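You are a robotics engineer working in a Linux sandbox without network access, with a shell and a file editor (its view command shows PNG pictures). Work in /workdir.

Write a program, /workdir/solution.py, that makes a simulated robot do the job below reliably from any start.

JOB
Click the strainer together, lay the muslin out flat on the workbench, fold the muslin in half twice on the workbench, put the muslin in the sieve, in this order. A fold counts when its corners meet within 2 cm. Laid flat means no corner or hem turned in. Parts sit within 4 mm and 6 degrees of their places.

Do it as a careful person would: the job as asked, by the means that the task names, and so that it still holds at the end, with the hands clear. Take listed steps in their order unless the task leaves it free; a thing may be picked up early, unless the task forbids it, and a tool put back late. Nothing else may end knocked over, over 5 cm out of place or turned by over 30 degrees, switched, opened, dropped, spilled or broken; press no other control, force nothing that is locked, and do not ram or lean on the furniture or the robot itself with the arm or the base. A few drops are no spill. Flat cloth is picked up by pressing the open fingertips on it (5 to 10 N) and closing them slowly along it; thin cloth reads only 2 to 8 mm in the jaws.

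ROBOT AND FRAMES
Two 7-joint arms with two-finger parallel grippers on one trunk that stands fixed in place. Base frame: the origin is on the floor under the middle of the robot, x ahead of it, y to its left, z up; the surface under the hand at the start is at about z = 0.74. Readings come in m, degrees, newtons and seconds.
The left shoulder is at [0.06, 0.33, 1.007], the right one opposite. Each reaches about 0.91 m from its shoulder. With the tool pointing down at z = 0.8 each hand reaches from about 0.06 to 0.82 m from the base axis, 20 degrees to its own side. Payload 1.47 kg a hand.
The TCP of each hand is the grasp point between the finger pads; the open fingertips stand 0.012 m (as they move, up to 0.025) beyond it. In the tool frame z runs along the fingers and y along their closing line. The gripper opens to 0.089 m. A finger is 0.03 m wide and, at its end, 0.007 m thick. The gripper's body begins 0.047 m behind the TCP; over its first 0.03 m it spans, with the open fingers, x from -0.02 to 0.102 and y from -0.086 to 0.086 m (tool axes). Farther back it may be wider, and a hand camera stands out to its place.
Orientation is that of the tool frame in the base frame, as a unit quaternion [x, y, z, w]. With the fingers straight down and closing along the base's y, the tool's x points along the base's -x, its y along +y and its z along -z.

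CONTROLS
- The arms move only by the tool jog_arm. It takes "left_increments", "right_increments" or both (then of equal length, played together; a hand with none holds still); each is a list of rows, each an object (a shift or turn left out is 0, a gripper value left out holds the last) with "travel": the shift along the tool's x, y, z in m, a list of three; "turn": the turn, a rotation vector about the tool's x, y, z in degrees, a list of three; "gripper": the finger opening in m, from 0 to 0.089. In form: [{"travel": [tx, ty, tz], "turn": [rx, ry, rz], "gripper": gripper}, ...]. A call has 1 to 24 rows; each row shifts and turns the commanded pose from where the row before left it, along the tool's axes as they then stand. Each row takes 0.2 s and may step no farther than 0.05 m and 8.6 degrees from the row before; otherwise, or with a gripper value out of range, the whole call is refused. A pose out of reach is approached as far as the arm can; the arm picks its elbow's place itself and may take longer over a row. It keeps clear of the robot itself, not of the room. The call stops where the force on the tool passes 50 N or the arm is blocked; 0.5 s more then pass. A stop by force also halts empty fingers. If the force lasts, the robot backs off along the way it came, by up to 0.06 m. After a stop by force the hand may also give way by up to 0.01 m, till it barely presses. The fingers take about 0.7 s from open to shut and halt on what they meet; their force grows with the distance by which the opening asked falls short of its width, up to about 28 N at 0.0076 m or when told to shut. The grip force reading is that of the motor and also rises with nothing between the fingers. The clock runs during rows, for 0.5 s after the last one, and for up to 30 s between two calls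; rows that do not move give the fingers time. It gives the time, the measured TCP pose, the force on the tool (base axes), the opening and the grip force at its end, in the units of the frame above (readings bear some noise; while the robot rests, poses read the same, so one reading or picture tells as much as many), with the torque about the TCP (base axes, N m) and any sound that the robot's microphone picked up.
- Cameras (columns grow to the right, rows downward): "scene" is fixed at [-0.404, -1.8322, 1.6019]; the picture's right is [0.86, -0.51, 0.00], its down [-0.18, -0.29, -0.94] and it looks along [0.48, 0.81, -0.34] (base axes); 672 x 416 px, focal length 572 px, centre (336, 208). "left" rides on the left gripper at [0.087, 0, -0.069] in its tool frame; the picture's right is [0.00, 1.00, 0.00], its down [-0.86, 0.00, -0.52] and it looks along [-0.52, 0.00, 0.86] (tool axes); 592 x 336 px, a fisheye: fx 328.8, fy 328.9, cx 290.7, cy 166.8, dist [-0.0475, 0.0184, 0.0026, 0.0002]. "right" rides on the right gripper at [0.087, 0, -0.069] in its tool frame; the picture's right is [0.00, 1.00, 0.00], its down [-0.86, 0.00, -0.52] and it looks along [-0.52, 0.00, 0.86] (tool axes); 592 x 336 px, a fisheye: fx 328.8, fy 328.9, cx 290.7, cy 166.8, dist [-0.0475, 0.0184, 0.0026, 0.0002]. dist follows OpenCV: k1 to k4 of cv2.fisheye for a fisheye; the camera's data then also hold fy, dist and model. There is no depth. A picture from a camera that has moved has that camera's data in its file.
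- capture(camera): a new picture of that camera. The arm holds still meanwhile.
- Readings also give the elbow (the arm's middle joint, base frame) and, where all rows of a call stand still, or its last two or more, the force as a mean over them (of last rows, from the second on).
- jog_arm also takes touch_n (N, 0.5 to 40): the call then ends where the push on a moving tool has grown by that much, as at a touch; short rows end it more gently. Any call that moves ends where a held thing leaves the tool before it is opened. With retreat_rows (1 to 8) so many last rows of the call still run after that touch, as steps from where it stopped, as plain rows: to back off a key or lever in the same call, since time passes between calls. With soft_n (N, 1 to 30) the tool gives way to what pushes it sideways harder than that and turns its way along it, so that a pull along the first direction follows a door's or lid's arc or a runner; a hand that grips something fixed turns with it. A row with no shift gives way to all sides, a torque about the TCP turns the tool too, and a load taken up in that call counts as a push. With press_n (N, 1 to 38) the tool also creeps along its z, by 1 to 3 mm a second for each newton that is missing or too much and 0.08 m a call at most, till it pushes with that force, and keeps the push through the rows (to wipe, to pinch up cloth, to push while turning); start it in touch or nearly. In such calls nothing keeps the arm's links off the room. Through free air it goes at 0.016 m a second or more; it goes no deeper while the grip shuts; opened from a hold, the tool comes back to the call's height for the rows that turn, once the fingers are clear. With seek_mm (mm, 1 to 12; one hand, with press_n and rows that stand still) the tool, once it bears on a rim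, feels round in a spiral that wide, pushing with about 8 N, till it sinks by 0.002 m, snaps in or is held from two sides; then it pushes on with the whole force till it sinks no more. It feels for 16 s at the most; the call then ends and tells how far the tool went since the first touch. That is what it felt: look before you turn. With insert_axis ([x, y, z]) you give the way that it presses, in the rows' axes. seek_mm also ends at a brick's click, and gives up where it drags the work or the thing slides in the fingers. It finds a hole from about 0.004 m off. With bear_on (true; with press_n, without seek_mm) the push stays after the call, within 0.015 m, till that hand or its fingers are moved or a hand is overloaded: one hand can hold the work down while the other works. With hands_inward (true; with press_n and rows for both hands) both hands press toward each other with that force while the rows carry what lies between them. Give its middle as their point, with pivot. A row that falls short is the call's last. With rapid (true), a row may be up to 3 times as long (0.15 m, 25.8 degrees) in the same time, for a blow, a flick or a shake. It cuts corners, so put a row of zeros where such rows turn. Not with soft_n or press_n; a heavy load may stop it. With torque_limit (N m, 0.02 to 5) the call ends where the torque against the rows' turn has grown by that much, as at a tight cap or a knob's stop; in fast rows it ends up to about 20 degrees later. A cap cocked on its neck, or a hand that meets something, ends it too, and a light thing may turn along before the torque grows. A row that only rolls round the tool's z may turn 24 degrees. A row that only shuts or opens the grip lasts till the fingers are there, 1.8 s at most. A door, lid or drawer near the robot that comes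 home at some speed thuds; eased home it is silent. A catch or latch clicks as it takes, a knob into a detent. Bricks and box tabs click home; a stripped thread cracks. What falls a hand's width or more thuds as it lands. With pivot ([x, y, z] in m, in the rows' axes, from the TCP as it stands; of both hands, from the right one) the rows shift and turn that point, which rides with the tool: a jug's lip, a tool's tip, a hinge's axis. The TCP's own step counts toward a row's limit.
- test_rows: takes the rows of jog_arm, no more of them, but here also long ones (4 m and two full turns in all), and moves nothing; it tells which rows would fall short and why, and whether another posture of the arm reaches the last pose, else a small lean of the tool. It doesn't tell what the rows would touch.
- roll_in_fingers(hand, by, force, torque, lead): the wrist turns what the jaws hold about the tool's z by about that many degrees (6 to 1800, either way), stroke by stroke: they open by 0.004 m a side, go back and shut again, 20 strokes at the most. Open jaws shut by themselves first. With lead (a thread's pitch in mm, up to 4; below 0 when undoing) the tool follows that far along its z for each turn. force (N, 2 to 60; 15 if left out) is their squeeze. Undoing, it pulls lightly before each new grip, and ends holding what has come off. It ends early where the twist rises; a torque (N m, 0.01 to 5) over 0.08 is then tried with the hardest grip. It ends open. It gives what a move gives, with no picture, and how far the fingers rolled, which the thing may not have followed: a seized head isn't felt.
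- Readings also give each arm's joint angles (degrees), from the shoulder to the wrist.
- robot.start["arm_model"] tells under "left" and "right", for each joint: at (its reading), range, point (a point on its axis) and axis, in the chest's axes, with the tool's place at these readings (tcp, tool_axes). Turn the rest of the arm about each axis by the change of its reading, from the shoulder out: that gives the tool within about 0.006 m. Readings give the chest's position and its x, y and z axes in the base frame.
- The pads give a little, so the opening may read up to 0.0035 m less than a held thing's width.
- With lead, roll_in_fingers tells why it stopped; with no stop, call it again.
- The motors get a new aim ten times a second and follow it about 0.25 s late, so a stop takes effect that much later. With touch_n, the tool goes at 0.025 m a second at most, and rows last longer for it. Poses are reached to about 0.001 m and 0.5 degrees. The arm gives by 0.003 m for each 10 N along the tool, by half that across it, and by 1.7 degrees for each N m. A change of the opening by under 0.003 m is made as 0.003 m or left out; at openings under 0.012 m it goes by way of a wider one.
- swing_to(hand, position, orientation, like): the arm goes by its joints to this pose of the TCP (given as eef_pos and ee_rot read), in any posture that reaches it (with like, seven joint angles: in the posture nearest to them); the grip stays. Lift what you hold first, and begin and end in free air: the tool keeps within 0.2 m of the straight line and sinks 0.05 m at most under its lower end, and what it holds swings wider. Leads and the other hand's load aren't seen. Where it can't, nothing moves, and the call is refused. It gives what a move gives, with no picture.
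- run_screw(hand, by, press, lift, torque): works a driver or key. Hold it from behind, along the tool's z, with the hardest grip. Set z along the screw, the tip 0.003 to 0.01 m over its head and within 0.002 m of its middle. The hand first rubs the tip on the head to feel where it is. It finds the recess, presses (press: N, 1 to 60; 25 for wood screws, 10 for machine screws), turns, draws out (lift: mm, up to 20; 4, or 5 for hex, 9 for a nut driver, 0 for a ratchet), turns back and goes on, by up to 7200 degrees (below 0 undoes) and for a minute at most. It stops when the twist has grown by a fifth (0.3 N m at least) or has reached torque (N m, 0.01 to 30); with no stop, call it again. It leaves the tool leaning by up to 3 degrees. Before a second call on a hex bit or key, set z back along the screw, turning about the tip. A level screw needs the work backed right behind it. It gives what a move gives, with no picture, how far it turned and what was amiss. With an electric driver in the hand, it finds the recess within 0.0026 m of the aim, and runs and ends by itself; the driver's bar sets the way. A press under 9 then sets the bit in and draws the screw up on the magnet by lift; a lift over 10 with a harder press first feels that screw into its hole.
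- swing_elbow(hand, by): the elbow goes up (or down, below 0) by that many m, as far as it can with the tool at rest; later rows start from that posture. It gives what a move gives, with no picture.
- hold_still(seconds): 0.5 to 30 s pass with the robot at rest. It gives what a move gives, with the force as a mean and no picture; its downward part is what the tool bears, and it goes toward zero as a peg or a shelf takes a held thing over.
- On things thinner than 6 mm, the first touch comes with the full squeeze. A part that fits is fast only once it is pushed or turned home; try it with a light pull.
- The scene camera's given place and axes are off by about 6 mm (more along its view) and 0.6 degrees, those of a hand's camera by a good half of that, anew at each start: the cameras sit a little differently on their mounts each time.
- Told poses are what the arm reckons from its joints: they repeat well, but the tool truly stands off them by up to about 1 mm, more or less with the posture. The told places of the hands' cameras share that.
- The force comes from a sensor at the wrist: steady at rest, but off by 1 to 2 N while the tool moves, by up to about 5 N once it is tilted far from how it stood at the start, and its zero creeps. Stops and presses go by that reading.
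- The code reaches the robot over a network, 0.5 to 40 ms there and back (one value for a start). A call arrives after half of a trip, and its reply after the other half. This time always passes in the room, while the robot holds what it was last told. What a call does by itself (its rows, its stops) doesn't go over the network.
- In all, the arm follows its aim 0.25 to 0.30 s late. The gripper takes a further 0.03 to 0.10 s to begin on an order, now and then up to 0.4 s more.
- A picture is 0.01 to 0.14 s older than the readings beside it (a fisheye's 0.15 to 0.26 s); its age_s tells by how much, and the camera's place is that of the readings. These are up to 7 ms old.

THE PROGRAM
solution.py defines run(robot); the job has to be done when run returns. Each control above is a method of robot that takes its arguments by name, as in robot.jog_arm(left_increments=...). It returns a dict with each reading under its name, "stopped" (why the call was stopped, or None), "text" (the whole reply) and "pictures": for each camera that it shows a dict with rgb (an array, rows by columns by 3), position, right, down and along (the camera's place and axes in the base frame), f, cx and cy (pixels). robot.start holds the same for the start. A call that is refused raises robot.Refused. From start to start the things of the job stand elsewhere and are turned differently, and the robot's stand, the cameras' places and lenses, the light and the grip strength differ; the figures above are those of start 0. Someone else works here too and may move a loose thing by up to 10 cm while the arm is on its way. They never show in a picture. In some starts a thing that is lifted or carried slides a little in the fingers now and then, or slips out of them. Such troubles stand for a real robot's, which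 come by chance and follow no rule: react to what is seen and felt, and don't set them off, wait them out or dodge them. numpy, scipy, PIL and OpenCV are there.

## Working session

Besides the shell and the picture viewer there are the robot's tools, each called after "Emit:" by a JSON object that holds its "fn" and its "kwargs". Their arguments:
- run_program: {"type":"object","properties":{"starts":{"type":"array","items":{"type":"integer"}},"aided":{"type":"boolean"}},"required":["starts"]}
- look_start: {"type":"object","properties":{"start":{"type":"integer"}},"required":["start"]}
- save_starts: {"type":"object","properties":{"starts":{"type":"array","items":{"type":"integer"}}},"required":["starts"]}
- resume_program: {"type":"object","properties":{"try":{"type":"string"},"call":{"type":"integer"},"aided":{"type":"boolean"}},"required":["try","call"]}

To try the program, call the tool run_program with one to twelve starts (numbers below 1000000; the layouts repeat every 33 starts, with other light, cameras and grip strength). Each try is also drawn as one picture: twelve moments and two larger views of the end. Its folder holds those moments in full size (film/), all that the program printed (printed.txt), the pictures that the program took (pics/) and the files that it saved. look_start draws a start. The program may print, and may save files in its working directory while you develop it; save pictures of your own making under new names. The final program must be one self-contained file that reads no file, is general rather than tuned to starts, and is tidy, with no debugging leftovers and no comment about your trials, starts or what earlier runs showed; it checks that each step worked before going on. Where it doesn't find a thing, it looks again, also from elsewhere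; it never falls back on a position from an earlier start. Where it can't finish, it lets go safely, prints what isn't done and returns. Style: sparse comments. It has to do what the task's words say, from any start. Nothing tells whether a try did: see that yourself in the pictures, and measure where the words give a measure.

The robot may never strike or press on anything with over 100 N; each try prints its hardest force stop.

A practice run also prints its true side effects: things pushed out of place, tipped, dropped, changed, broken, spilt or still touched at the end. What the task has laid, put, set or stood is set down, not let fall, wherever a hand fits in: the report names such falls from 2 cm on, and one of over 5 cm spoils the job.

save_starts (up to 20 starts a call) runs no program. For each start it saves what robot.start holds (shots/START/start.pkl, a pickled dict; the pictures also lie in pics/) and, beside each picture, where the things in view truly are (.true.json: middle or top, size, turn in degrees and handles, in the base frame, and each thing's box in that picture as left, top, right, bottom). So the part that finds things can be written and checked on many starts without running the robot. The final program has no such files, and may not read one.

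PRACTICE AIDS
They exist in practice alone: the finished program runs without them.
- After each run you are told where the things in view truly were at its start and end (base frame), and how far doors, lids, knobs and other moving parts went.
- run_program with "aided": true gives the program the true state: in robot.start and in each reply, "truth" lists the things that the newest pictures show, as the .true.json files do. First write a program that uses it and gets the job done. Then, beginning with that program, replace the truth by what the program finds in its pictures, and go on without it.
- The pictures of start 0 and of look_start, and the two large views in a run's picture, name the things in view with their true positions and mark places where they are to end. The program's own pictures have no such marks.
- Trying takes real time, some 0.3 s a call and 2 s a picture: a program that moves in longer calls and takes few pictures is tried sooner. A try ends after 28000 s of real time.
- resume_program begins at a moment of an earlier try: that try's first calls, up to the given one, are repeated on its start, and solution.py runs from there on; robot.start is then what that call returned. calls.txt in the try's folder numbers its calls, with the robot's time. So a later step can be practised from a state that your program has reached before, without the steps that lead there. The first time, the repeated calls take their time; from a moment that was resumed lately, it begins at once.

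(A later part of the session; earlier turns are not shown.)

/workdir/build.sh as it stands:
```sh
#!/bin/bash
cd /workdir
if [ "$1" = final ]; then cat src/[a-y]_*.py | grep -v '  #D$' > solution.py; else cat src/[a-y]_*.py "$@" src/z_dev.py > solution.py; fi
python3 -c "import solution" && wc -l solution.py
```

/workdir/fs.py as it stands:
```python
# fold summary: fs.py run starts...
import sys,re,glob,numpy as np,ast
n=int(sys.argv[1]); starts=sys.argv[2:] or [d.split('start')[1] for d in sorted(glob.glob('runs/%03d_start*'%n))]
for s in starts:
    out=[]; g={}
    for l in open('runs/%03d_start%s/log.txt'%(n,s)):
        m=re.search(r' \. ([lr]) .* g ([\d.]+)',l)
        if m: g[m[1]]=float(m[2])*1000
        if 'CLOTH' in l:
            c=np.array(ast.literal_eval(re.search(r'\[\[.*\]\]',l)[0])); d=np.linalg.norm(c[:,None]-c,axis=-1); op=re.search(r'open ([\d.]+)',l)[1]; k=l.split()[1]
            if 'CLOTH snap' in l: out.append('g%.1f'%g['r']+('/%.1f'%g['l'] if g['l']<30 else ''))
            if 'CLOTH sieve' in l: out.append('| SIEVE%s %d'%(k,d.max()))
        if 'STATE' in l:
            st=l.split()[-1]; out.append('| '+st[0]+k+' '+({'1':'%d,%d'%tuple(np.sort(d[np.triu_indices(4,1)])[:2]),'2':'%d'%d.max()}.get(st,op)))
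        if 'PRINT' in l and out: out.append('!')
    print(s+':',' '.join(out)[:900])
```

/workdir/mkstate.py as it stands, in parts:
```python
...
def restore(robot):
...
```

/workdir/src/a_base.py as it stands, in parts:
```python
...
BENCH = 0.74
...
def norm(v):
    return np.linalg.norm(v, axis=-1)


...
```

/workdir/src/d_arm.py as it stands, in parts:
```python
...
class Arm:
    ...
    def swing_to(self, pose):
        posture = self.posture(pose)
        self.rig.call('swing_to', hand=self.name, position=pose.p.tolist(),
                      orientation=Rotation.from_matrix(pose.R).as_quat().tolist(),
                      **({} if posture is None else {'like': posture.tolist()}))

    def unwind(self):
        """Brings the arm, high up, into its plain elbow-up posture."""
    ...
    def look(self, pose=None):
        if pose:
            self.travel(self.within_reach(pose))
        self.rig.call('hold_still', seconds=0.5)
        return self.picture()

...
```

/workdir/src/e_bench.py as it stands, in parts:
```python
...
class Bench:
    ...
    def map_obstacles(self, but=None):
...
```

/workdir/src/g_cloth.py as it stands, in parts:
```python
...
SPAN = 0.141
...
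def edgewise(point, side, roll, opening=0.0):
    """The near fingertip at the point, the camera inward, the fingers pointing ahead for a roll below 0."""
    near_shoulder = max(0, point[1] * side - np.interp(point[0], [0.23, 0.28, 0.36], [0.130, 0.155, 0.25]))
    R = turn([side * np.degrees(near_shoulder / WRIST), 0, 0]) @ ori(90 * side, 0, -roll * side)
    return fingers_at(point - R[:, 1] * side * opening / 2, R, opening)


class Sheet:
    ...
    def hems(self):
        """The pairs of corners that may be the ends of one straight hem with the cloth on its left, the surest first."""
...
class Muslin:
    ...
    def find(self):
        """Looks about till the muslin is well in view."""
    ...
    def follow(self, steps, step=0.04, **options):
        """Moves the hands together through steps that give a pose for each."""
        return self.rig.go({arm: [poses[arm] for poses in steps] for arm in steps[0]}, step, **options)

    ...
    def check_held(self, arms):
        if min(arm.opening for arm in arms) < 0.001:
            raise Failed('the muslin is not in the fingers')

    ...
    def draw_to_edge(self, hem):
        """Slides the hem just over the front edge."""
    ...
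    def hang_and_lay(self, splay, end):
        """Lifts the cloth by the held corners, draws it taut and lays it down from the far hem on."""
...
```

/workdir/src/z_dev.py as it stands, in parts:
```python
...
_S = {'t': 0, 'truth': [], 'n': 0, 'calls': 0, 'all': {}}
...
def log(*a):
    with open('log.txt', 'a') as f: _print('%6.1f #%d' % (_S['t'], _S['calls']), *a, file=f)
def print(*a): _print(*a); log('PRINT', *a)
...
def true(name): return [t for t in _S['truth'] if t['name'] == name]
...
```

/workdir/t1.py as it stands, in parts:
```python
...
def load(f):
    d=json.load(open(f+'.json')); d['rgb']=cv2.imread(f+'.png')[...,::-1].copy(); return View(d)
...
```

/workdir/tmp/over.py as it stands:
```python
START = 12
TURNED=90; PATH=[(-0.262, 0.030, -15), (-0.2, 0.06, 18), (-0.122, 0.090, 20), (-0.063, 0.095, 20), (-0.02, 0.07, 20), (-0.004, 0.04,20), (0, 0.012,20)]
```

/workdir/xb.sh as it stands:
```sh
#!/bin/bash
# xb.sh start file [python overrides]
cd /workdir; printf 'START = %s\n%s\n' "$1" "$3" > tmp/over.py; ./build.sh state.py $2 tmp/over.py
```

Emit:
{"fn": "run_program", "kwargs": {"starts": [9,32,7,10,14,18,20,2,16,5,6,22], "aided": true}}

```text
start 9: the program ran to its end; ended at 819 s after 497 calls; force stops 0; side effects: none; picture: runs/058_start9/film.png
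truly, at the start (base frame, m): catch basin middle [0.369, -0.296, 0.758], turned -91.0 degrees; mesh tray middle [0.507, 0.458, 0.769], turned -100.0 degrees; drain plug middle [0.298, 0.296, 0.766], turned -138.0 degrees; stand leg middle [0.399, 0.246, 0.79], turned 129.0 degrees; stand leg middle [0.388, 0.289, 0.79], turned 115.0 degrees; stand leg middle [0.324, 0.494, 0.781], turned -28.0 degrees; stand leg middle [0.471, 0.292, 0.79], turned -114.0 degrees; muslin middle [0.611, -0.287, 0.76], its own corners [[0.703, -0.225, 0.741], [0.667, -0.337, 0.741], [0.614, -0.439, 0.756], [0.481, -0.223, 0.746]], 34% lying open; workbench top [0.63, 0.3, 0.74], turned -90.0 degrees; sieve top [0.507, 0.458, 0.764], turned -100.0 degrees; strainer board middle [0.455, 0.355, 0.751], turned -90.0 degrees
truly, at the end (base frame, m): catch basin middle [0.476, -0.323, 0.758], turned -90.0 degrees; mesh tray middle [0.478, -0.323, 0.84], turned -180.0 degrees; stand leg middle [0.558, -0.241, 0.787], turned -87.0 degrees; stand leg middle [0.394, -0.242, 0.787], turned -159.0 degrees; muslin middle [0.475, -0.341, 0.844], its own corners [[0.396, -0.255, 0.836], [0.419, -0.33, 0.835], [0.402, -0.252, 0.835], [0.399, -0.248, 0.835]], 24% lying open; workbench top [0.63, 0.3, 0.74], turned -90.0 degrees; sieve top [0.478, -0.323, 0.835], turned -90.0 degrees; strainer board middle [0.455, 0.355, 0.751], turned -90.0 degrees
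trying again: the muslin is not in the fingers

start 32: the program ran to its end; ended at 2417 s after 1359 calls; force stops 0; side effects: none; picture: runs/058_start32/film.png
truly, at the start (base frame, m): catch basin middle [0.366, -0.158, 0.758], turned -90.0 degrees; mesh tray middle [0.55, 0.393, 0.769], turned 75.0 degrees; drain plug middle [0.298, 0.494, 0.766], turned 126.0 degrees; stand leg middle [0.347, 0.444, 0.79], turned -93.0 degrees; stand leg middle [0.271, 0.593, 0.781], turned 58.0 degrees; stand leg middle [0.348, 0.324, 0.79], turned 3.0 degrees; stand leg middle [0.319, 0.398, 0.79], turned 39.0 degrees; muslin middle [0.611, -0.188, 0.759], its own corners [[0.703, -0.125, 0.741], [0.667, -0.237, 0.741], [0.618, -0.339, 0.752], [0.48, -0.121, 0.742]], 35% lying open; workbench top [0.63, 0.4, 0.74], turned -90.0 degrees; sieve top [0.549, 0.394, 0.764], turned 75.0 degrees
truly, at the end (base frame, m): catch basin middle [0.321, -0.292, 0.758], turned -85.0 degrees; mesh tray middle [0.321, -0.293, 0.84], turned 5.0 degrees; stand leg middle [0.395, -0.203, 0.787], turned -118.0 degrees; stand leg middle [0.232, -0.218, 0.787], turned -28.0 degrees; stand leg middle [0.247, -0.381, 0.787], turned -52.0 degrees; stand leg middle [0.411, -0.366, 0.787], turned -17.0 degrees; muslin middle [0.347, 0.033, 0.741], its own corners [[0.412, 0.201, 0.741], [0.399, -0.132, 0.741], [0.436, -0.14, 0.741], [0.448, 0.193, 0.746]], 56% lying open; workbench top [0.63, 0.4, 0.74], turned -90.0 degrees; sieve top [0.321, -0.293, 0.835], turned -85.0 degrees; strainer board middle [0.453, 0.439, 0.751], turned -91.0 degrees
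truly, parts that move: light switch rocker turns from -7 (shut) to 7 (open) degrees: 7 at the start, 7 to 7 on the way, 7 at the end
trying again: stopped in row 10 (left hand): the held thing left the tool; the commanded pose is now the measured one
trying again: stopped in row 15 (left hand): the held thing left the tool; the commanded pose is now the measured one
not done: lay the muslin flat, fold it twice and put it in the sieve (the muslin does not stay flat and folded)

start 7: the program ran to its end; ended at 822 s after 493 calls; force stops 0; side effects: none; picture: runs/058_start7/film.png
truly, at the start (base frame, m): catch basin middle [0.373, -0.278, 0.758], turned -96.0 degrees; mesh tray middle [0.542, 0.324, 0.773], turned -176.0 degrees; drain plug middle [0.372, 0.362, 0.766], turned 169.0 degrees; stand leg middle [0.347, 0.491, 0.79], turned -60.0 degrees; stand leg middle [0.313, 0.399, 0.79], turned -170.0 degrees; stand leg middle [0.281, 0.35, 0.79], turned -53.0 degrees; stand leg middle [0.336, 0.25, 0.79], turned 113.0 degrees; muslin middle [0.611, -0.288, 0.76], its own corners [[0.703, -0.225, 0.741], [0.667, -0.337, 0.741], [0.616, -0.435, 0.761], [0.49, -0.223, 0.759]], 33% lying open; workbench top [0.63, 0.3, 0.74], turned -90.0 degrees; sieve top [0.542, 0.324, 0.767], turned -176.0 degrees; strainer board middle [0.451, 0.353, 0.751], turned -99.0 degrees; strainer leaflet middle [0.808, 0.068, 0.873], turned -90.0 degrees
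truly, at the end (base frame, m): catch basin middle [0.476, -0.323, 0.758], turned -89.0 degrees; mesh tray middle [0.477, -0.322, 0.84], turned -179.0 degrees; stand leg middle [0.557, -0.24, 0.787], turned -120.0 degrees; stand leg middle [0.393, -0.241, 0.787], turned 131.0 degrees; stand leg middle [0.559, -0.404, 0.787], turned -98.0 degrees; stand leg middle [0.395, -0.405, 0.787], turned 69.0 degrees; muslin middle [0.471, -0.321, 0.839], its own corners [[0.393, -0.254, 0.836], [0.442, -0.271, 0.835], [0.396, -0.254, 0.835], [0.393, -0.256, 0.835]], 26% lying open; workbench top [0.63, 0.3, 0.74], turned -90.0 degrees; sieve top [0.477, -0.322, 0.835], turned -89.0 degrees; strainer board middle [0.451, 0.353, 0.751], turned -99.0 degrees
trying again: the muslin is not in the fingers

start 10: the program ran to its end; ended at 1315 s after 699 calls; force stops 1, the hardest at 50 N; side effects: strain basin is still touched; picture: runs/058_start10/film.png
truly, at the start (base frame, m): catch basin middle [0.373, -0.298, 0.758], turned -94.0 degrees; mesh tray middle [0.533, 0.383, 0.773], turned 159.0 degrees; drain plug middle [0.341, 0.471, 0.766], turned 77.0 degrees; stand leg middle [0.266, 0.467, 0.79], turned -72.0 degrees; stand leg middle [0.326, 0.369, 0.79], turned 84.0 degrees; stand leg middle [0.355, 0.246, 0.79], turned 35.0 degrees; stand leg middle [0.353, 0.32, 0.79], turned 92.0 degrees; muslin middle [0.611, -0.288, 0.76], its own corners [[0.703, -0.225, 0.741], [0.667, -0.337, 0.741], [0.617, -0.438, 0.753], [0.49, -0.217, 0.757]], 34% lying open; workbench top [0.63, 0.3, 0.74], turned -90.0 degrees; sieve top [0.533, 0.383, 0.767], turned 159.0 degrees; strainer board middle [0.445, 0.347, 0.751], turned -92.0 degrees
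truly, at the end (base frame, m): catch basin middle [0.248, -0.422, 0.758], turned -96.0 degrees; mesh tray middle [0.247, -0.423, 0.84], turned 84.0 degrees; stand leg middle [0.338, -0.349, 0.787], turned -139.0 degrees; stand leg middle [0.175, -0.332, 0.787], turned 33.0 degrees; muslin middle [0.348, -0.08, 0.756], its own corners [[0.251, -0.102, 0.741], [0.252, -0.062, 0.741], [0.35, -0.056, 0.741], [0.333, -0.141, 0.741]], 23% lying open; workbench top [0.63, 0.3, 0.74], turned -90.0 degrees; sieve top [0.247, -0.423, 0.835], turned -96.0 degrees; strainer board middle [0.445, 0.347, 0.751], turned -92.0 degrees
trying again: the muslin is not in the fingers
trying again: stopped in row 5 (left hand): the held thing left the tool; the commanded pose is now the measured one
not done: lay the muslin flat, fold it twice and put it in the sieve (the muslin does not stay flat and folded)

start 14: the program ran to its end; ended at 662 s after 424 calls; force stops 0; side effects: none; picture: runs/058_start14/film.png
truly, at the start (base frame, m): catch basin middle [0.421, -0.212, 0.758], turned -91.0 degrees; mesh tray middle [0.606, 0.398, 0.769], turned 1.0 degrees; drain plug middle [0.408, 0.288, 0.766], turned -171.0 degrees; stand leg middle [0.409, 0.518, 0.751], turned 151.0 degrees; stand leg middle [0.36, 0.469, 0.751], turned -161.0 degrees; stand leg middle [0.375, 0.339, 0.79], turned 92.0 degrees; stand leg middle [0.313, 0.318, 0.781], turned 28.0 degrees; muslin middle [0.661, -0.237, 0.76], its own corners [[0.753, -0.175, 0.741], [0.717, -0.287, 0.741], [0.666, -0.388, 0.755], [0.532, -0.17, 0.748]], 34% lying open; workbench top [0.68, 0.35, 0.74], turned -90.0 degrees; sieve top [0.606, 0.398, 0.764], turned 1.0 degrees; strainer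 board middle [0.535, 0.306, 0.751], turned -89.0 degrees; strainer leaflet middle [0.872, 0.102, 0.873], turned -83.0 degrees
truly, at the end (base frame, m): catch basin middle [0.417, 0.025, 0.758], turned -90.0 degrees; mesh tray middle [0.606, 0.398, 0.769], turned 1.0 degrees; drain plug middle [0.417, 0.025, 0.763], turned 155.0 degrees; stand leg middle [0.499, -0.057, 0.787], turned -49.0 degrees; stand leg middle [0.499, 0.107, 0.787], turned 60.0 degrees; stand leg middle [0.335, -0.057, 0.787], turned 32.0 degrees; stand leg middle [0.414, 0.163, 0.751], turned -98.0 degrees; muslin middle [0.661, -0.237, 0.759], its own corners [[0.753, -0.175, 0.741], [0.717, -0.287, 0.741], [0.665, -0.388, 0.755], [0.53, -0.169, 0.741]], 34% lying open; workbench top [0.68, 0.35, 0.74], turned -90.0 degrees; sieve top [0.606, 0.398, 0.764], turned 1.0 degrees; strainer board middle [0.535, 0.306, 0.751], turned -89.0 degrees
trying again: stopped in row 24 (left hand): the held thing left the tool; the commanded pose is now the measured one
trying again: no further part is seen within reach
trying again: no further part is seen within reach
trying again: no further part is seen within reach
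trying again: no further part is seen within reach
trying again: no further part is seen within reach
not done: click the strainer together; lay the muslin flat, fold it twice and put it in the sieve (no further part is seen within reach)

start 18: the program ran to its end; ended at 1522 s after 870 calls; force stops 0; side effects: none; picture: runs/058_start18/film.png
truly, at the start (base frame, m): catch basin middle [0.517, -0.324, 0.758], turned -87.0 degrees; mesh tray middle [0.683, 0.333, 0.773], turned -84.0 degrees; drain plug middle [0.46, 0.353, 0.766], turned -125.0 degrees; stand leg middle [0.4, 0.287, 0.751], turned 95.0 degrees; stand leg middle [0.533, 0.351, 0.79], turned -51.0 degrees; stand leg middle [0.518, 0.294, 0.79], turned 28.0 degrees; stand leg middle [0.588, 0.066, 0.781], turned -146.0 degrees; muslin middle [0.761, -0.338, 0.759], its own corners [[0.853, -0.275, 0.741], [0.817, -0.387, 0.741], [0.768, -0.489, 0.752], [0.63, -0.271, 0.742]], 35% lying open; workbench top [0.78, 0.25, 0.74], turned -90.0 degrees; sieve top [0.683, 0.333, 0.767], turned -84.0 degrees; strainer board middle [0.623, 0.327, 0.751], turned -84.0 degrees
truly, at the end (base frame, m): catch basin middle [0.484, -0.381, 0.758], turned -90.0 degrees; mesh tray middle [0.484, -0.382, 0.84], turned -90.0 degrees; stand leg middle [0.566, -0.299, 0.787], turned -136.0 degrees; stand leg middle [0.402, -0.299, 0.787], turned -81.0 degrees; stand leg middle [0.566, -0.463, 0.787], turned -3.0 degrees; stand leg middle [0.402, -0.463, 0.787], turned -176.0 degrees; muslin middle [0.531, -0.038, 0.743], its own corners [[0.631, -0.025, 0.741], [0.627, -0.058, 0.741], [0.609, -0.084, 0.743], [0.613, -0.067, 0.744]], 26% lying open; sieve top [0.484, -0.382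, 0.835], turned -90.0 degrees; strainer board middle [0.623, 0.327, 0.751], turned -84.0 degrees
trying again: stopped in row 14 (left hand): the held thing left the tool; the commanded pose is now the measured one
trying again: stopped in row 6 (left hand): the held thing left the tool; the commanded pose is now the measured one
trying again: the muslin is not in the fingers
not done: lay the muslin flat, fold it twice and put it in the sieve (the muslin does not stay flat and folded)

start 20: the program ran to its end; ended at 975 s after 570 calls; force stops 0; side effects: none; picture: runs/058_start20/film.png
truly, at the start (base frame, m): catch basin middle [0.528, -0.315, 0.758], turned -92.0 degrees; mesh tray middle [0.685, 0.409, 0.769], turned -74.0 degrees; drain plug middle [0.537, 0.164, 0.753], turned -61.0 degrees; stand leg middle [0.523, 0.433, 0.79], turned -82.0 degrees; stand leg middle [0.616, 0.232, 0.79], turned -37.0 degrees; stand leg middle [0.405, 0.278, 0.751], turned -91.0 degrees; stand leg middle [0.414, 0.329, 0.781], turned 92.0 degrees; muslin middle [0.761, -0.337, 0.76], its own corners [[0.853, -0.275, 0.741], [0.817, -0.387, 0.741], [0.765, -0.486, 0.759], [0.64, -0.275, 0.759]], 33% lying open; workbench top [0.78, 0.25, 0.74], turned -90.0 degrees; sieve top [0.685, 0.409, 0.764], turned -74.0 degrees
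truly, at the end (base frame, m): catch basin middle [0.503, -0.375, 0.758], turned -90.0 degrees; mesh tray middle [0.504, -0.375, 0.84], turned -90.0 degrees; stand leg middle [0.421, -0.293, 0.787], turned -131.0 degrees; stand leg middle [0.421, -0.457, 0.787], turned -81.0 degrees; stand leg middle [0.585, -0.293, 0.787], turned 176.0 degrees; muslin middle [0.507, -0.382, 0.837], its own corners [[0.42, -0.307, 0.837], [0.438, -0.307, 0.835], [0.436, -0.303, 0.836], [0.417, -0.303, 0.835]], 27% lying open; workbench top [0.78, 0.25, 0.74], turned -90.0 degrees; sieve top [0.504, -0.375, 0.835], turned -90.0 degrees; strainer board middle [0.628, 0.322, 0.751], turned -88.0 degrees
trying again: the muslin is not in the fingers
trying again: the muslin is not in the fingers

start 2: the program ran to its end; ended at 771 s after 459 calls; force stops 0; side effects: none; picture: runs/058_start2/film.png
truly, at the start (base frame, m): catch basin middle [0.52, -0.145, 0.758], turned -83.0 degrees; mesh tray middle [0.713, 0.388, 0.769], turned 89.0 degrees; drain plug middle [0.631, 0.539, 0.766], turned -17.0 degrees; stand leg middle [0.542, 0.548, 0.79], turned -2.0 degrees; stand leg middle [0.571, 0.46, 0.79], turned 176.0 degrees; stand leg middle [0.398, 0.591, 0.751], turned -90.0 degrees; stand leg middle [0.411, 0.384, 0.781], turned 101.0 degrees; muslin middle [0.761, -0.187, 0.76], its own corners [[0.853, -0.125, 0.741], [0.817, -0.237, 0.741], [0.764, -0.337, 0.76], [0.629, -0.12, 0.741]], 34% lying open; workbench top [0.78, 0.4, 0.74], turned -90.0 degrees; sieve top [0.713, 0.388, 0.764], turned 89.0 degrees; strainer board middle [0.629, 0.447, 0.751], turned -89.0 degrees
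truly, at the end (base frame, m): catch basin middle [0.507, -0.227, 0.758], turned -90.0 degrees; mesh tray middle [0.507, -0.226, 0.84], turned 90.0 degrees; stand leg middle [0.425, -0.145, 0.787], turned -62.0 degrees; stand leg middle [0.589, -0.308, 0.787], turned 132.0 degrees; stand leg middle [0.589, -0.144, 0.787], turned 124.0 degrees; stand leg middle [0.425, -0.309, 0.787], turned 40.0 degrees; muslin middle [0.509, -0.236, 0.838], its own corners [[0.428, -0.16, 0.839], [0.435, -0.169, 0.835], [0.429, -0.167, 0.836], [0.429, -0.156, 0.835]], 26% lying open; workbench top [0.78, 0.4, 0.74], turned -90.0 degrees; sieve top [0.507, -0.226, 0.835], turned -90.0 degrees; strainer board middle [0.629, 0.447, 0.751], turned -89.0 degrees

start 16: the program ran to its end; ended at 1098 s after 676 calls; force stops 0; side effects: none; picture: runs/058_start16/film.png
truly, at the start (base frame, m): catch basin middle [0.408, -0.144, 0.758], turned -91.0 degrees; mesh tray middle [0.605, 0.517, 0.773], turned 177.0 degrees; drain plug middle [0.322, 0.587, 0.757], turned 13.0 degrees; stand leg middle [0.404, 0.567, 0.79], turned 39.0 degrees; stand leg middle [0.341, 0.524, 0.79], turned -31.0 degrees; stand leg middle [0.569, 0.345, 0.79], turned 38.0 degrees; stand leg middle [0.429, 0.354, 0.79], turned -122.0 degrees; muslin middle [0.66, -0.188, 0.759], its own corners [[0.753, -0.125, 0.741], [0.717, -0.237, 0.741], [0.666, -0.339, 0.754], [0.53, -0.122, 0.742]], 35% lying open; workbench top [0.68, 0.4, 0.74], turned -90.0 degrees; sieve top [0.605, 0.517, 0.767], turned 177.0 degrees; strainer board middle [0.519, 0.469, 0.751], turned -89.0 degrees
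truly, at the end (base frame, m): catch basin middle [0.477, -0.224, 0.758], turned -90.0 degrees; mesh tray middle [0.479, -0.224, 0.84], turned 90.0 degrees; drain plug middle [0.477, -0.224, 0.763], turned -71.0 degrees; stand leg middle [0.559, -0.142, 0.787], turned -11.0 degrees; stand leg middle [0.395, -0.142, 0.787], turned -107.0 degrees; stand leg middle [0.56, -0.306, 0.787], turned -8.0 degrees; stand leg middle [0.396, -0.306, 0.787], turned 168.0 degrees; muslin middle [0.476, -0.231, 0.838], its own corners [[0.391, -0.161, 0.835], [0.412, -0.153, 0.835], [0.401, -0.158, 0.835], [0.395, -0.151, 0.835]], 26% lying open; workbench top [0.68, 0.4, 0.74], turned -90.0 degrees; sieve top [0.479, -0.224, 0.835], turned -90.0 degrees; strainer board middle [0.519, 0.469, 0.751], turned -89.0 degrees
trying again: stopped in row 19 (left hand): the held thing left the tool; the commanded pose is now the measured one
trying again: stopped in row 6 (left hand): the held thing left the tool; the commanded pose is now the measured one
trying again: stopped in row 23 (left hand): the held thing left the tool; the commanded pose is now the measured one
trying again: stopped in row 9 (left hand): the held thing left the tool; the commanded pose is now the measured one

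start 5: the program ran to its end; ended at 866 s after 546 calls; force stops 0; side effects: none; picture: runs/058_start5/film.png
truly, at the start (base frame, m): catch basin middle [0.466, -0.306, 0.758], turned -91.0 degrees; mesh tray middle [0.662, 0.263, 0.773], turned 0.0 degrees; drain plug middle [0.455, 0.305, 0.766], turned -113.0 degrees; stand leg middle [0.41, 0.242, 0.79], turned -180.0 degrees; stand leg middle [0.513, 0.135, 0.751], turned -163.0 degrees; stand leg middle [0.392, 0.119, 0.751], turned -4.0 degrees; stand leg middle [0.457, 0.444, 0.781], turned 143.0 degrees; muslin middle [0.711, -0.338, 0.759], its own corners [[0.803, -0.275, 0.741], [0.767, -0.387, 0.741], [0.718, -0.489, 0.753], [0.58, -0.271, 0.742]], 34% lying open; workbench top [0.73, 0.25, 0.74], turned -90.0 degrees; sieve top [0.662, 0.263, 0.767], turned 0.0 degrees; strainer board middle [0.579, 0.303, 0.751], turned -90.0 degrees
truly, at the end (base frame, m): catch basin middle [0.433, -0.383, 0.758], turned -90.0 degrees; mesh tray middle [0.433, -0.384, 0.84], turned 0.0 degrees; drain plug middle [0.433, -0.383, 0.763], turned 166.0 degrees; stand leg middle [0.351, -0.465, 0.787], turned 136.0 degrees; stand leg middle [0.351, -0.301, 0.787], turned 35.0 degrees; stand leg middle [0.515, -0.3, 0.787], turned 164.0 degrees; stand leg middle [0.515, -0.464, 0.787], turned 83.0 degrees; muslin middle [0.676, -0.244, 0.751], its own corners [[0.804, -0.252, 0.741], [0.837, -0.313, 0.741], [0.547, -0.406, 0.741], [0.533, -0.074, 0.741]], 60% lying open; workbench top [0.73, 0.25, 0.74], turned -90.0 degrees; sieve top [0.433, -0.384, 0.835], turned -90.0 degrees; strainer board middle [0.579, 0.303, 0.751], turned -90.0 degrees
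trying again: stopped in row 8 (left hand): the held thing left the tool; the commanded pose is now the measured one
trying again: the fingers met something over the leg
trying again: the fingers met something over the leg
trying again: there is no room for the hands on the muslin
trying again: there is no room for the hands on the muslin
trying again: there is no room for the hands on the muslin
trying again: there is no room for the hands on the muslin
not done: lay the muslin flat, fold it twice and put it in the sieve (there is no room for the hands on the muslin)

start 6: the program ran to its end; ended at 862 s after 524 calls; force stops 0; side effects: none; picture: runs/058_start6/film.png
truly, at the start (base frame, m): catch basin middle [0.468, -0.26, 0.758], turned -90.0 degrees; mesh tray middle [0.627, 0.537, 0.773], turned 139.0 degrees; drain plug middle [0.397, 0.38, 0.766], turned 41.0 degrees; stand leg middle [0.567, 0.266, 0.781], turned -58.0 degrees; stand leg middle [0.496, 0.25, 0.751], turned 0.0 degrees; stand leg middle [0.421, 0.587, 0.751], turned -176.0 degrees; stand leg middle [0.4, 0.485, 0.79], turned 153.0 degrees; muslin middle [0.71, -0.238, 0.759], its own corners [[0.803, -0.175, 0.741], [0.767, -0.287, 0.741], [0.715, -0.389, 0.754], [0.579, -0.176, 0.747]], 35% lying open; workbench top [0.73, 0.35, 0.74], turned -90.0 degrees; sieve top [0.627, 0.537, 0.767], turned 139.0 degrees; strainer board middle [0.578, 0.42, 0.751], turned -89.0 degrees
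truly, at the end (base frame, m): catch basin middle [0.477, -0.274, 0.758], turned -90.0 degrees; mesh tray middle [0.478, -0.273, 0.84], turned 90.0 degrees; drain plug middle [0.477, -0.274, 0.763], turned -4.0 degrees; stand leg middle [0.396, -0.357, 0.787], turned -103.0 degrees; stand leg middle [0.395, -0.193, 0.787], turned 34.0 degrees; stand leg middle [0.559, -0.192, 0.787], turned 59.0 degrees; stand leg middle [0.56, -0.356, 0.787], turned 93.0 degrees; muslin middle [0.481, -0.279, 0.84], its own corners [[0.422, -0.199, 0.845], [0.424, -0.204, 0.835], [0.392, -0.204, 0.835], [0.403, -0.193, 0.835]], 27% lying open; workbench top [0.73, 0.35, 0.74], turned -90.0 degrees; sieve top [0.478, -0.273, 0.835], turned -90.0 degrees; strainer board middle [0.578, 0.42, 0.751], turned -89.0 degrees
trying again: the muslin is not in the fingers

start 22: the program ran to its end; ended at 868 s after 515 calls; force stops 0; side effects: none; picture: runs/058_start22/film.png
truly, at the start (base frame, m): catch basin middle [0.416, -0.291, 0.758], turned -90.0 degrees; mesh tray middle [0.627, 0.402, 0.773], turned -171.0 degrees; drain plug middle [0.321, 0.44, 0.757], turned -49.0 degrees; stand leg middle [0.589, 0.253, 0.79], turned 53.0 degrees; stand leg middle [0.506, 0.225, 0.79], turned -144.0 degrees; stand leg middle [0.418, 0.211, 0.79], turned 104.0 degrees; stand leg middle [0.309, 0.288, 0.751], turned 99.0 degrees; muslin middle [0.661, -0.338, 0.759], its own corners [[0.753, -0.275, 0.741], [0.717, -0.387, 0.741], [0.668, -0.489, 0.752], [0.53, -0.271, 0.742]], 35% lying open; workbench top [0.68, 0.25, 0.74], turned -90.0 degrees; sieve top [0.627, 0.402, 0.767], turned -171.0 degrees; strainer board middle [0.529, 0.343, 0.751], turned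 -82.0 degrees
truly, at the end (base frame, m): catch basin middle [0.48, -0.375, 0.758], turned -90.0 degrees; mesh tray middle [0.481, -0.376, 0.84], turned -180.0 degrees; stand leg middle [0.397, -0.293, 0.787], turned 24.0 degrees; stand leg middle [0.561, -0.293, 0.787], turned 148.0 degrees; muslin middle [0.478, -0.381, 0.838], its own corners [[0.402, -0.307, 0.845], [0.421, -0.311, 0.835], [0.408, -0.308, 0.846], [0.402, -0.303, 0.844]], 27% lying open; workbench top [0.68, 0.25, 0.74], turned -90.0 degrees; sieve top [0.481, -0.376, 0.835], turned -90.0 degrees; strainer board middle [0.529, 0.343, 0.751], turned -82.0 degrees
trying again: the muslin is not in the fingers
```

```bash
cd /workdir; python3 fs.py 58; grep -h -c PRINT runs/058*/log.txt | xargs
```

```text
10: | N#253 0.35 | N#266 0.6 g0.0/0.0 ! | N#297 0.78 ! | N#324 0.17 | N#339 0.19 | N#353 0.2 | N#365 0.21 | N#379 0.21 | N#391 0.21 | N#405 0.22 | N#417 0.22 | N#429 0.22 | N#441 0.22 | N#455 0.22 | N#467 0.22 | N#479 0.22 | N#491 0.22 | N#505 0.22 | N#517 0.22 | N#531 0.22 | N#543 0.22 | N#557 0.22 | N#569 0.22 | N#584 0.22 | N#596 0.23 | N#610 0.22 | N#622 0.22 | N#636 0.22 | N#648 0.23 | N#662 0.23 | N#674 0.23 | N#688 0.23 !
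14: 
16: | N#478 0.35 | N#491 0.61 g1.5/1.9 g1.5/1.9 | 0#524 0.97 g1.5/1.5 g1.5/1.9 | 1#556 2,14 g1.9 g1.9 | 2#597 18 g3.7 g3.1 | SIEVE#674 22
18: | N#397 0.35 | N#410 0.57 g2.1/2.1 g2.1/2.1 | 0#443 0.97 g1.5/0.0 ! | 0#488 0.99 g1.5/2.1 g1.5/2.1 | 1#522 26,33 g2.4 g2.4 | N#563 0.24 | N#575 0.24 | N#587 0.25 | N#601 0.25 | N#613 0.25 | N#625 0.25 | N#637 0.25 | N#649 0.25 | N#661 0.25 | N#673 0.25 | N#685 0.25 | N#697 0.26 | N#709 0.26 | N#721 0.26 | N#733 0.26 | N#747 0.26 | N#759 0.26 | N#771 0.26 | N#783 0.26 | N#795 0.26 | N#809 0.26 | N#821 0.26 | N#833 0.26 | N#847 0.26 | N#859 0.26 !
2: | N#261 0.35 | N#274 0.64 g1.6/1.9 g1.6/1.9 | 0#307 0.98 g1.6/1.6 g1.6/1.6 | 1#339 6,9 g1.9 g1.9 | 2#380 16 g3.5 g3.2 | SIEVE#457 14
20: | N#277 0.34 | N#290 0.6 g1.5/2.0 g1.5/2.0 | 0#323 0.97 g1.5/0.0 ! | 0#368 0.99 g1.5/0.0 ! | 0#415 1.0 g1.5/2.0 g1.5/2.0 | 1#449 11,32 g2.4 g2.0 | 2#490 26 g11.2 g10.8 | SIEVE#568 21
22: | N#273 0.35 | N#286 0.6 g1.5/2.1 g1.5/2.1 | 0#319 0.96 g1.5/0.0 ! | 0#362 0.98 g1.5/1.5 g1.5/1.5 | 1#394 4,8 g2.1 g2.5 | 2#435 10 g4.0 g3.6 | SIEVE#513 22
32: | N#389 0.35 | N#402 0.57 g2.0/2.0 g1.6/2.0 | 0#435 0.97 g1.6/2.0 g1.6/2.0 | N#467 0.46 g2.0/2.0 g2.0/2.0 | N#500 0.56 g2.3/2.3 g2.0/2.0 | N#533 0.56 g2.0/2.3 g2.0/2.0 | N#566 0.56 g2.0/2.0 g2.0/2.0 | N#599 0.57 g2.3/2.0 g2.3/2.0 | N#632 0.56 g2.0/2.3 g2.0/2.0 | N#665 0.56 g2.3/2.0 g2.3/2.0 | N#698 0.56 g2.0/2.3 g2.0/2.0 | N#731 0.56 g2.0/2.3 g2.0/2.0 | N#764 0.56 g2.0/2.3 g2.0/2.0 | N#797 0.55 g2.0/2.0 g2.0/2.0 | N#830 0.55 g2.0/2.3 g2.0/2.0 | N#863 0.56 g2.0/2.3 g2.0/2.0 | N#896 0.55 g2.0/2.3 g2.0/2.0 | N#929 0.55 g2.0/2.0 g2.0/2.0 | N#962 0.56 g2.0/2.0 g2.0/2.0 | N#995 0.56 g2.0/2.0 g2.0/2.0 | N#1028 0.55 g2.0/2.3 g2.0/2.0 | N#1061 0.57 g2.0/2.0 g2.0/2.0 | N#1094 0.56 g2.0/2.3 g2.0/2.0 | N#1127 0.55 g2.0/2.0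 g2.0/2.0 | N#1160 0.56 g2.0/2.3 g2.0/2.0 | N#1193 0.55 g2.0/2.0 g2.0/2.0 | N#1226 0.56 g2.0/2.0 g2.0/2.0 | N#1259 0.56 g2.0/2.3 g2.0/2.0 | N#1292 0.55 g2.0/2.3 g2.0/2.0 | N#1325 0
5: | N#485 0.35 | N#504 0.6 ! | N#514 0.6 ! | N#524 0.6 ! | N#534 0.6 ! | N#544 0.6 !
6: | N#257 0.35 | N#270 0.61 g1.6/1.9 g1.6/1.9 | 0#303 0.97 g1.6/0.0 ! | 0#350 0.99 g1.6/12.8 g1.6/1.6 | 1#382 17,35 g1.9 g1.9 | 2#423 36 g3.2 g2.9 | SIEVE#522 32
7: | N#255 0.34 | N#268 0.63 g0.0/0.0 ! | N#308 0.8 g1.9/1.9 g1.6/1.9 | 0#341 0.98 g1.6/1.6 g1.6/1.6 | 1#373 9,12 g1.9 g1.9 | 2#414 17 g4.3 g4.0 | SIEVE#491 51
9: | N#257 0.35 | N#270 0.61 g2.0/2.0 g2.0/2.0 | 0#303 0.96 g0.0/0.0 ! | 0#345 0.98 g1.6/1.6 g1.6/1.6 | 1#377 9,10 g2.0 g2.0 | 2#418 7 g3.2 g2.8 | SIEVE#495 84
3 7 4 4 0 2 1 3 8 1 1 1
```

```bash
cd /workdir; cat > sc.py <<'E'
# scoop summary
import sys,re,glob,numpy as np,ast
for n in sys.argv[1:]:
  for d in sorted(glob.glob('runs/%03d_start*'%int(n))):
    L=open(d+'/log.txt').read(); m=re.search(r'front ([\d.]+)',L)
    if not m: continue
    e=float(m[1])*1000; edge=round((e-30)/50)*50+30; g={}; P={}; b=None; st='?'
    for l in L.split('\n'):
        m=re.search(r' \. ([lr]) \[(.*?)\].* g ([\d.]+)',l)
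        if m: g[m[1]]=float(m[3])*1000; P[m[1]]=np.array(m[2].split(),float)*1000
        if 'STATE' in l: st=l.split()[-1][0]
        if 'CLOTH' in l:
            c=np.array(ast.literal_eval(re.search(r'\[\[.*\]\]',l)[0]))
            if 'before scoop' in l: b=c
            elif 'snap' in l and b is not None:
                if st in 'N0':
                    o='%3s %s %-5s e%+.0f'%(d.split('start')[1],st,l.split()[1],e-edge)
                    for h,s in ('l',1),('r',-1):
                        i=np.linalg.norm(b-P[h],axis=1).argmin()
                        o+=' | %s over %3d z %3d out %3d -> %3d %3d g%4.1f'%(h,edge-b[i,0],b[i,2]-741,(b[i,1]-P[h][1])*s,edge-c[i,0],c[i,2]-741,g[h])
                    print(o)
                b=None
E
python3 sc.py 58 | awk '!($1==32 && ++k>3)'
```

```text
 10 N #286  e+2 | l over -16 z   1 out  17 -> -16   1 g 0.0 | r over -95 z   0 out  24 -> -95   0 g 0.0
 16 N #511  e-0 | l over  11 z -13 out  22 ->  14  31 g 1.9 | r over  19 z  -9 out  24 ->  13  30 g 1.5
 16 0 #545  e-0 | l over  12 z   6 out  16 ->   5  21 g 1.5 | r over  18 z  -7 out  19 ->  10  25 g 1.5
 18 N #430  e+0 | l over   8 z -19 out  21 ->  -5   1 g 2.1 | r over  15 z  -9 out  26 ->  12  28 g 2.1
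 18 0 #464  e+0 | l over -17 z   0 out  23 -> -16   0 g 0.0 | r over  15 z  -3 out  24 ->   8  22 g 1.5
 18 0 #511  e+0 | l over   7 z -16 out  24 ->   6  19 g 2.1 | r over  18 z  -6 out  22 ->   9  23 g 1.5
  2 N #294  e+2 | l over  12 z -10 out  26 ->   9  25 g 1.9 | r over  14 z -16 out  27 ->  10  24 g 1.6
  2 0 #328  e+2 | l over  11 z  -4 out  24 ->   5  19 g 1.6 | r over  17 z  -7 out  26 ->   9  22 g 1.6
 20 N #310  e-1 | l over  12 z -15 out  23 ->  -4   0 g 2.0 | r over  15 z -16 out  28 ->  11  24 g 1.5
 20 0 #344  e-1 | l over -11 z   0 out  20 -> -12   0 g 0.0 | r over  16 z  -5 out  25 ->   9  23 g 1.5
 20 0 #391  e-1 | l over   7 z -16 out  24 ->   7 -16 g 0.0 | r over  17 z  -9 out  25 ->  11  25 g 1.5
 20 0 #438  e-1 | l over   7 z -16 out  24 ->   7 -13 g 2.0 | r over  17 z -10 out  25 ->  11  25 g 1.5
 22 N #306  e+1 | l over  13 z -14 out  20 ->  -3   7 g 2.1 | r over  16 z -10 out  24 ->  11  29 g 1.5
 22 0 #340  e+1 | l over -17 z   0 out  20 -> -17   0 g 0.0 | r over  15 z  -4 out  25 ->   7  22 g 1.5
 22 0 #383  e+1 | l over   8 z -10 out  21 ->   1  12 g 1.5 | r over  15 z  -2 out  24 ->   8  22 g 1.5
 32 N #422  e-0 | l over  10 z -17 out  24 ->  -3   5 g 2.0 | r over  15 z -12 out  25 ->  11  26 g 2.0
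 32 0 #456  e-0 | l over  -8 z   0 out  26 ->  -8   0 g 2.0 | r over  16 z  -5 out  24 ->   9  22 g 1.6
 32 N #487  e-0 | l over -123 z  13 out  21 -> -120  13 g 2.0 | r over -97 z   7 out  26 -> -90   5 g 2.0
  6 N #290  e+2 | l over  13 z -18 out  21 ->  -3   7 g 1.9 | r over  17 z -10 out  26 ->  12  30 g 1.6
  6 0 #324  e+2 | l over -14 z   0 out  24 -> -20   0 g 0.0 | r over  16 z  -4 out  23 ->   8  22 g 1.6
  6 0 #371  e+2 | l over   5 z -16 out  23 ->   7  13 g12.8 | r over  18 z  -6 out  21 ->   9  26 g 1.6
  7 N #288  e-2 | l over  12 z -17 out  24 ->   9 -16 g 0.0 | r over  14 z -20 out  27 ->   9 -21 g 0.0
  7 N #328  e-2 | l over  11 z -14 out  26 ->   7  -1 g 1.9 | r over  13 z -19 out  23 ->   1  10 g 1.9
  7 0 #362  e-2 | l over  10 z  -1 out  12 ->   4  14 g 1.6 | r over  15 z -12 out  23 ->  11  23 g 1.6
  9 N #290  e-0 | l over  12 z -20 out  25 ->  -1   6 g 2.0 | r over  21 z -13 out  27 ->  -3   6 g 2.0
  9 0 #324  e-0 | l over -17 z   0 out  23 -> -17   0 g 0.0 | r over -22 z   0 out  28 -> -22   0 g 0.0
  9 0 #366  e-0 | l over   5 z -17 out  25 ->   8  22 g 1.6 | r over   5 z -17 out  27 ->   3  15 g 1.6
```

```bash
cd /workdir; cat > x7.py <<'E'
OVER = (0.010, 0.010); BULGE = 0.0; TOP = 0.005; FWD = 0.003; LAY = True; STEP = True
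class M(Muslin):
    def rel(self, tag):
        _S['robot'].capture(camera='left'); c = np.array(true('muslin')[0]['own_corners'])
        log('REL', tag, *[((c[norm(c - a.p).argmin()] - [self.edge, a.p[1], 0.741]) * [1000, 1000 * s, 1000]).round().astype(int) for a, s in self.sides.items()], [round(a.opening * 1000, 1) for a in self.sides])
    def scoop(self, places, overhang=OVERHANG):
        def hands(x, z, opening=0.085):
            return {arm: edgewise((self.edge + x, y, BENCH + z), self.sides[arm], -33, opening) for arm, y in places.items()}
        def play(steps): self.rig.play({arm: [poses[arm] for poses in steps] for arm in places})
        for arm in self.sides:
            arm.unwind()
        for arm, pose in hands(-0.012, 0.14).items():
            arm.swing_to(pose)
        self.rel('before')
        low = np.interp(self.edge, [0.24, 0.27], [-0.026, -0.032])
        self.follow([hands(-0.02 - overhang / 2, 0), hands(-0.016, low + 0.005), hands(-0.002, low)], 0.02); self.rel('low')
        for part in np.linspace(0, 1, 9).reshape(3, 3):
            play([hands(-0.002 - BULGE * np.sin(np.pi * t), low + (TOP - low) * t) for t in part]); STEP and self.rel('z %.0f' % (1000 * (low + (TOP - low) * part[-1])))
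        for part in np.r_[0.085, np.linspace(0.085, 0, 12), 0, 0].reshape(3, 5):
            play([hands(FWD, TOP, o) for o in part]); self.rel('close')
        self.check_held(places)
def run(robot):
    global OVERHANG
    rig, b, m = restore(robot); m = M(rig, b); b.map_obstacles()
    hem = m.find().hems()[0]
    OVERHANG = OVER[0] - 0.005
    m.draw_to_edge(hem)
    m.scoop({arm: m.middle + side * SPAN for arm, side in m.sides.items()})
    if LAY: m.hang_and_lay(0, 0.05); m.look()
E
cat > rel.py <<'E'
import sys,re,glob,pickle,cv2,numpy as np
rows=[]
for a in sys.argv[1:]:
    d=glob.glob('runs/%03d_start*'%int(a))[0]; ims=[]
    for l in open(d+'/log.txt'):
        if 'CLOTH look' in l: print(re.sub(r' sides.*','',l.strip())[6:])
        if 'REL' in l:
            print(re.sub(' +',' ',l.strip().split('REL')[1]))
            n=int(l.split()[1][1:]); f=glob.glob(d+'/cap_%03d_*'%n)[0]
            im=np.array(pickle.load(open(f,'rb'))[0]['rgb'])[...,::-1].astype(np.uint8)[96:336,136:456]
            cv2.putText(im:=np.ascontiguousarray(im),'%s:%d'%(a,n),(3,15),0,0.55,(0,255,255),1); ims.append(im)
    rows.append(np.hstack([ims[i] for i in (1,-5,-4,-2,-1)]))
cv2.imwrite('tmp/a.png',np.vstack(rows))
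E
./xb.sh 9 x7.py
```

```text
1892 solution.py
```

Emit:
{"fn": "resume_program", "kwargs": {"try": "058_start9", "call": 270, "aided": true}}

```text
start 9: the program ran to its end; ended at 511 s after 50 calls; force stops 0; side effects: none; picture: runs/059_start9/film.png
truly, at the start (base frame, m): catch basin middle [0.369, -0.296, 0.758], turned -91.0 degrees; mesh tray middle [0.507, 0.458, 0.769], turned -100.0 degrees; drain plug middle [0.298, 0.296, 0.766], turned -138.0 degrees; stand leg middle [0.399, 0.246, 0.79], turned 129.0 degrees; stand leg middle [0.388, 0.289, 0.79], turned 115.0 degrees; stand leg middle [0.324, 0.494, 0.781], turned -28.0 degrees; stand leg middle [0.471, 0.292, 0.79], turned -114.0 degrees; muslin middle [0.611, -0.287, 0.76], its own corners [[0.703, -0.225, 0.741], [0.667, -0.337, 0.741], [0.614, -0.439, 0.756], [0.481, -0.223, 0.746]], 34% lying open; workbench top [0.63, 0.3, 0.74], turned -90.0 degrees; sieve top [0.507, 0.458, 0.764], turned -100.0 degrees; strainer board middle [0.455, 0.355, 0.751], turned -90.0 degrees
truly, at the end (base frame, m): catch basin middle [0.331, -0.36, 0.758], turned -90.0 degrees; mesh tray middle [0.331, -0.361, 0.84], turned 180.0 degrees; stand leg middle [0.413, -0.278, 0.787], turned -87.0 degrees; stand leg middle [0.249, -0.278, 0.787], turned -160.0 degrees; muslin middle [0.427, 0.004, 0.741], its own corners [[0.585, 0.177, 0.741], [0.595, -0.151, 0.741], [0.264, -0.171, 0.741], [0.25, 0.161, 0.741]], 99% lying open; workbench top [0.63, 0.3, 0.74], turned -90.0 degrees; sieve top [0.331, -0.361, 0.835], turned -90.0 degrees; strainer board middle [0.455, 0.355, 0.751], turned -90.0 degrees
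```

```bash
cd /workdir; ./xb.sh 9 x7.py 'OVER=(0.014,)'
```

```text
1892 solution.py
```

Emit:
{"fn": "resume_program", "kwargs": {"try": "058_start9", "call": 270, "aided": true}}

```text
start 9: the program ran to its end; ended at 511 s after 50 calls; force stops 0; side effects: none; picture: runs/060_start9/film.png
truly, at the start (base frame, m): catch basin middle [0.369, -0.296, 0.758], turned -91.0 degrees; mesh tray middle [0.507, 0.458, 0.769], turned -100.0 degrees; drain plug middle [0.298, 0.296, 0.766], turned -138.0 degrees; stand leg middle [0.399, 0.246, 0.79], turned 129.0 degrees; stand leg middle [0.388, 0.289, 0.79], turned 115.0 degrees; stand leg middle [0.324, 0.494, 0.781], turned -28.0 degrees; stand leg middle [0.471, 0.292, 0.79], turned -114.0 degrees; muslin middle [0.611, -0.287, 0.76], its own corners [[0.703, -0.225, 0.741], [0.667, -0.337, 0.741], [0.614, -0.439, 0.756], [0.481, -0.223, 0.746]], 34% lying open; workbench top [0.63, 0.3, 0.74], turned -90.0 degrees; sieve top [0.507, 0.458, 0.764], turned -100.0 degrees; strainer board middle [0.455, 0.355, 0.751], turned -90.0 degrees
truly, at the end (base frame, m): catch basin middle [0.331, -0.36, 0.758], turned -90.0 degrees; mesh tray middle [0.331, -0.361, 0.84], turned 180.0 degrees; stand leg middle [0.413, -0.278, 0.787], turned -87.0 degrees; stand leg middle [0.249, -0.278, 0.787], turned -160.0 degrees; muslin middle [0.421, -0.002, 0.741], its own corners [[0.586, 0.164, 0.741], [0.583, -0.164, 0.741], [0.252, -0.168, 0.741], [0.282, 0.161, 0.741]], 97% lying open; workbench top [0.63, 0.3, 0.74], turned -90.0 degrees; sieve top [0.331, -0.361, 0.835], turned -90.0 degrees; strainer board middle [0.455, 0.355, 0.751], turned -90.0 degrees
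```

```bash
cd /workdir; python3 rel.py 59 60
```

```text
#7 CLOTH look [ 0.496 -0.001] [0.332 0.277] yaw -83.7 area 0.604 [ 26. 119.   2.  32.] [[615, -36, 741], [652, -96, 741], [376, -182, 741], [365, 155, 741]] top 0.784 open 0.61
 before [-12 26 -9] [-11 28 -3] [0.0, 0.0]
 low [-9 24 -9] [-11 29 -3] [84.8, 84.8]
 z -18 [-10 24 -2] [-11 29 -1] [84.8, 84.8]
 z -7 [-8 24 12] [-11 28 7] [84.8, 84.8]
 z 5 [-10 20 19] [-8 27 17] [84.8, 84.8]
 close [-7 17 26] [-3 27 18] [62.4, 61.2]
 close [-7 17 25] [-3 26 17] [23.2, 23.2]
 close [-8 18 26] [-5 26 18] [1.6, 1.6]
#50 CLOTH look [0.425 0.004] [0.334 0.334] yaw 2.7 area 1.001 [3. 4. 8. 5.] [[585, 177, 741], [595, -151, 741], [264, -171, 741], [250, 161, 741]] top 0.745 open 0.99
#7 CLOTH look [ 0.496 -0.001] [0.332 0.277] yaw -83.7 area 0.605 [ 26. 119.   3.  33.] [[615, -36, 741], [652, -96, 741], [376, -182, 741], [365, 155, 741]] top 0.784 open 0.61
 before [-11 26 -14] [-17 27 -9] [0.0, 0.0]
 low [ -7 25 -16] [ -9 26 -13] [84.8, 84.8]
 z -18 [-7 25 -6] [-10 25 -5] [84.8, 84.8]
 z -7 [-6 22 3] [-9 25 7] [84.8, 84.8]
 z 5 [-4 20 14] [-2 23 27] [84.8, 84.8]
 close [ 3 17 6] [-10 22 27] [62.4, 61.2]
 close [ 4 18 1] [-11 21 27] [23.2, 23.2]
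 close [ 6 16 1] [-10 20 28] [2.0, 1.6]
#50 CLOTH look [ 0.421 -0.002] [0.332 0.33 ] yaw -90.0 area 0.985 [16.  4.  2.  8.] [[586, 164, 741], [583, -164, 741], [252, -168, 741], [282, 161, 741]] top 0.757 open 0.97
```

View /workdir/tmp/a.png

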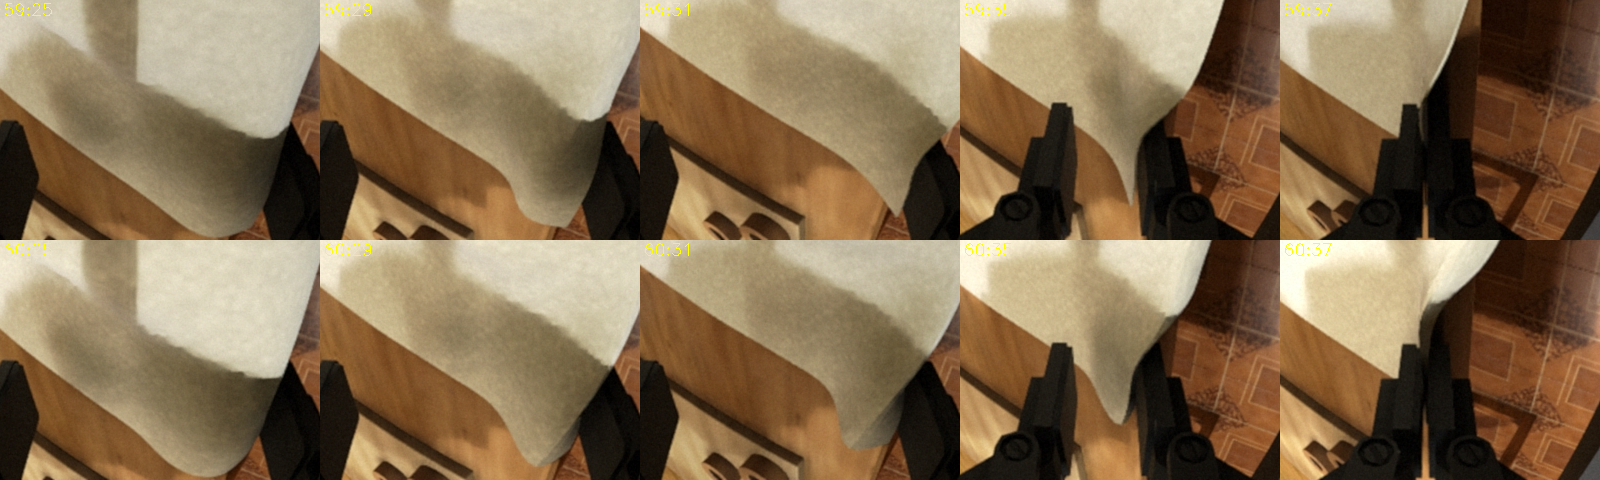

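```bash
cd /workdir; ./xb.sh 9 x7.py 'OVER=(0.004,); TOP=0.004'
```

```text
1892 solution.py
```

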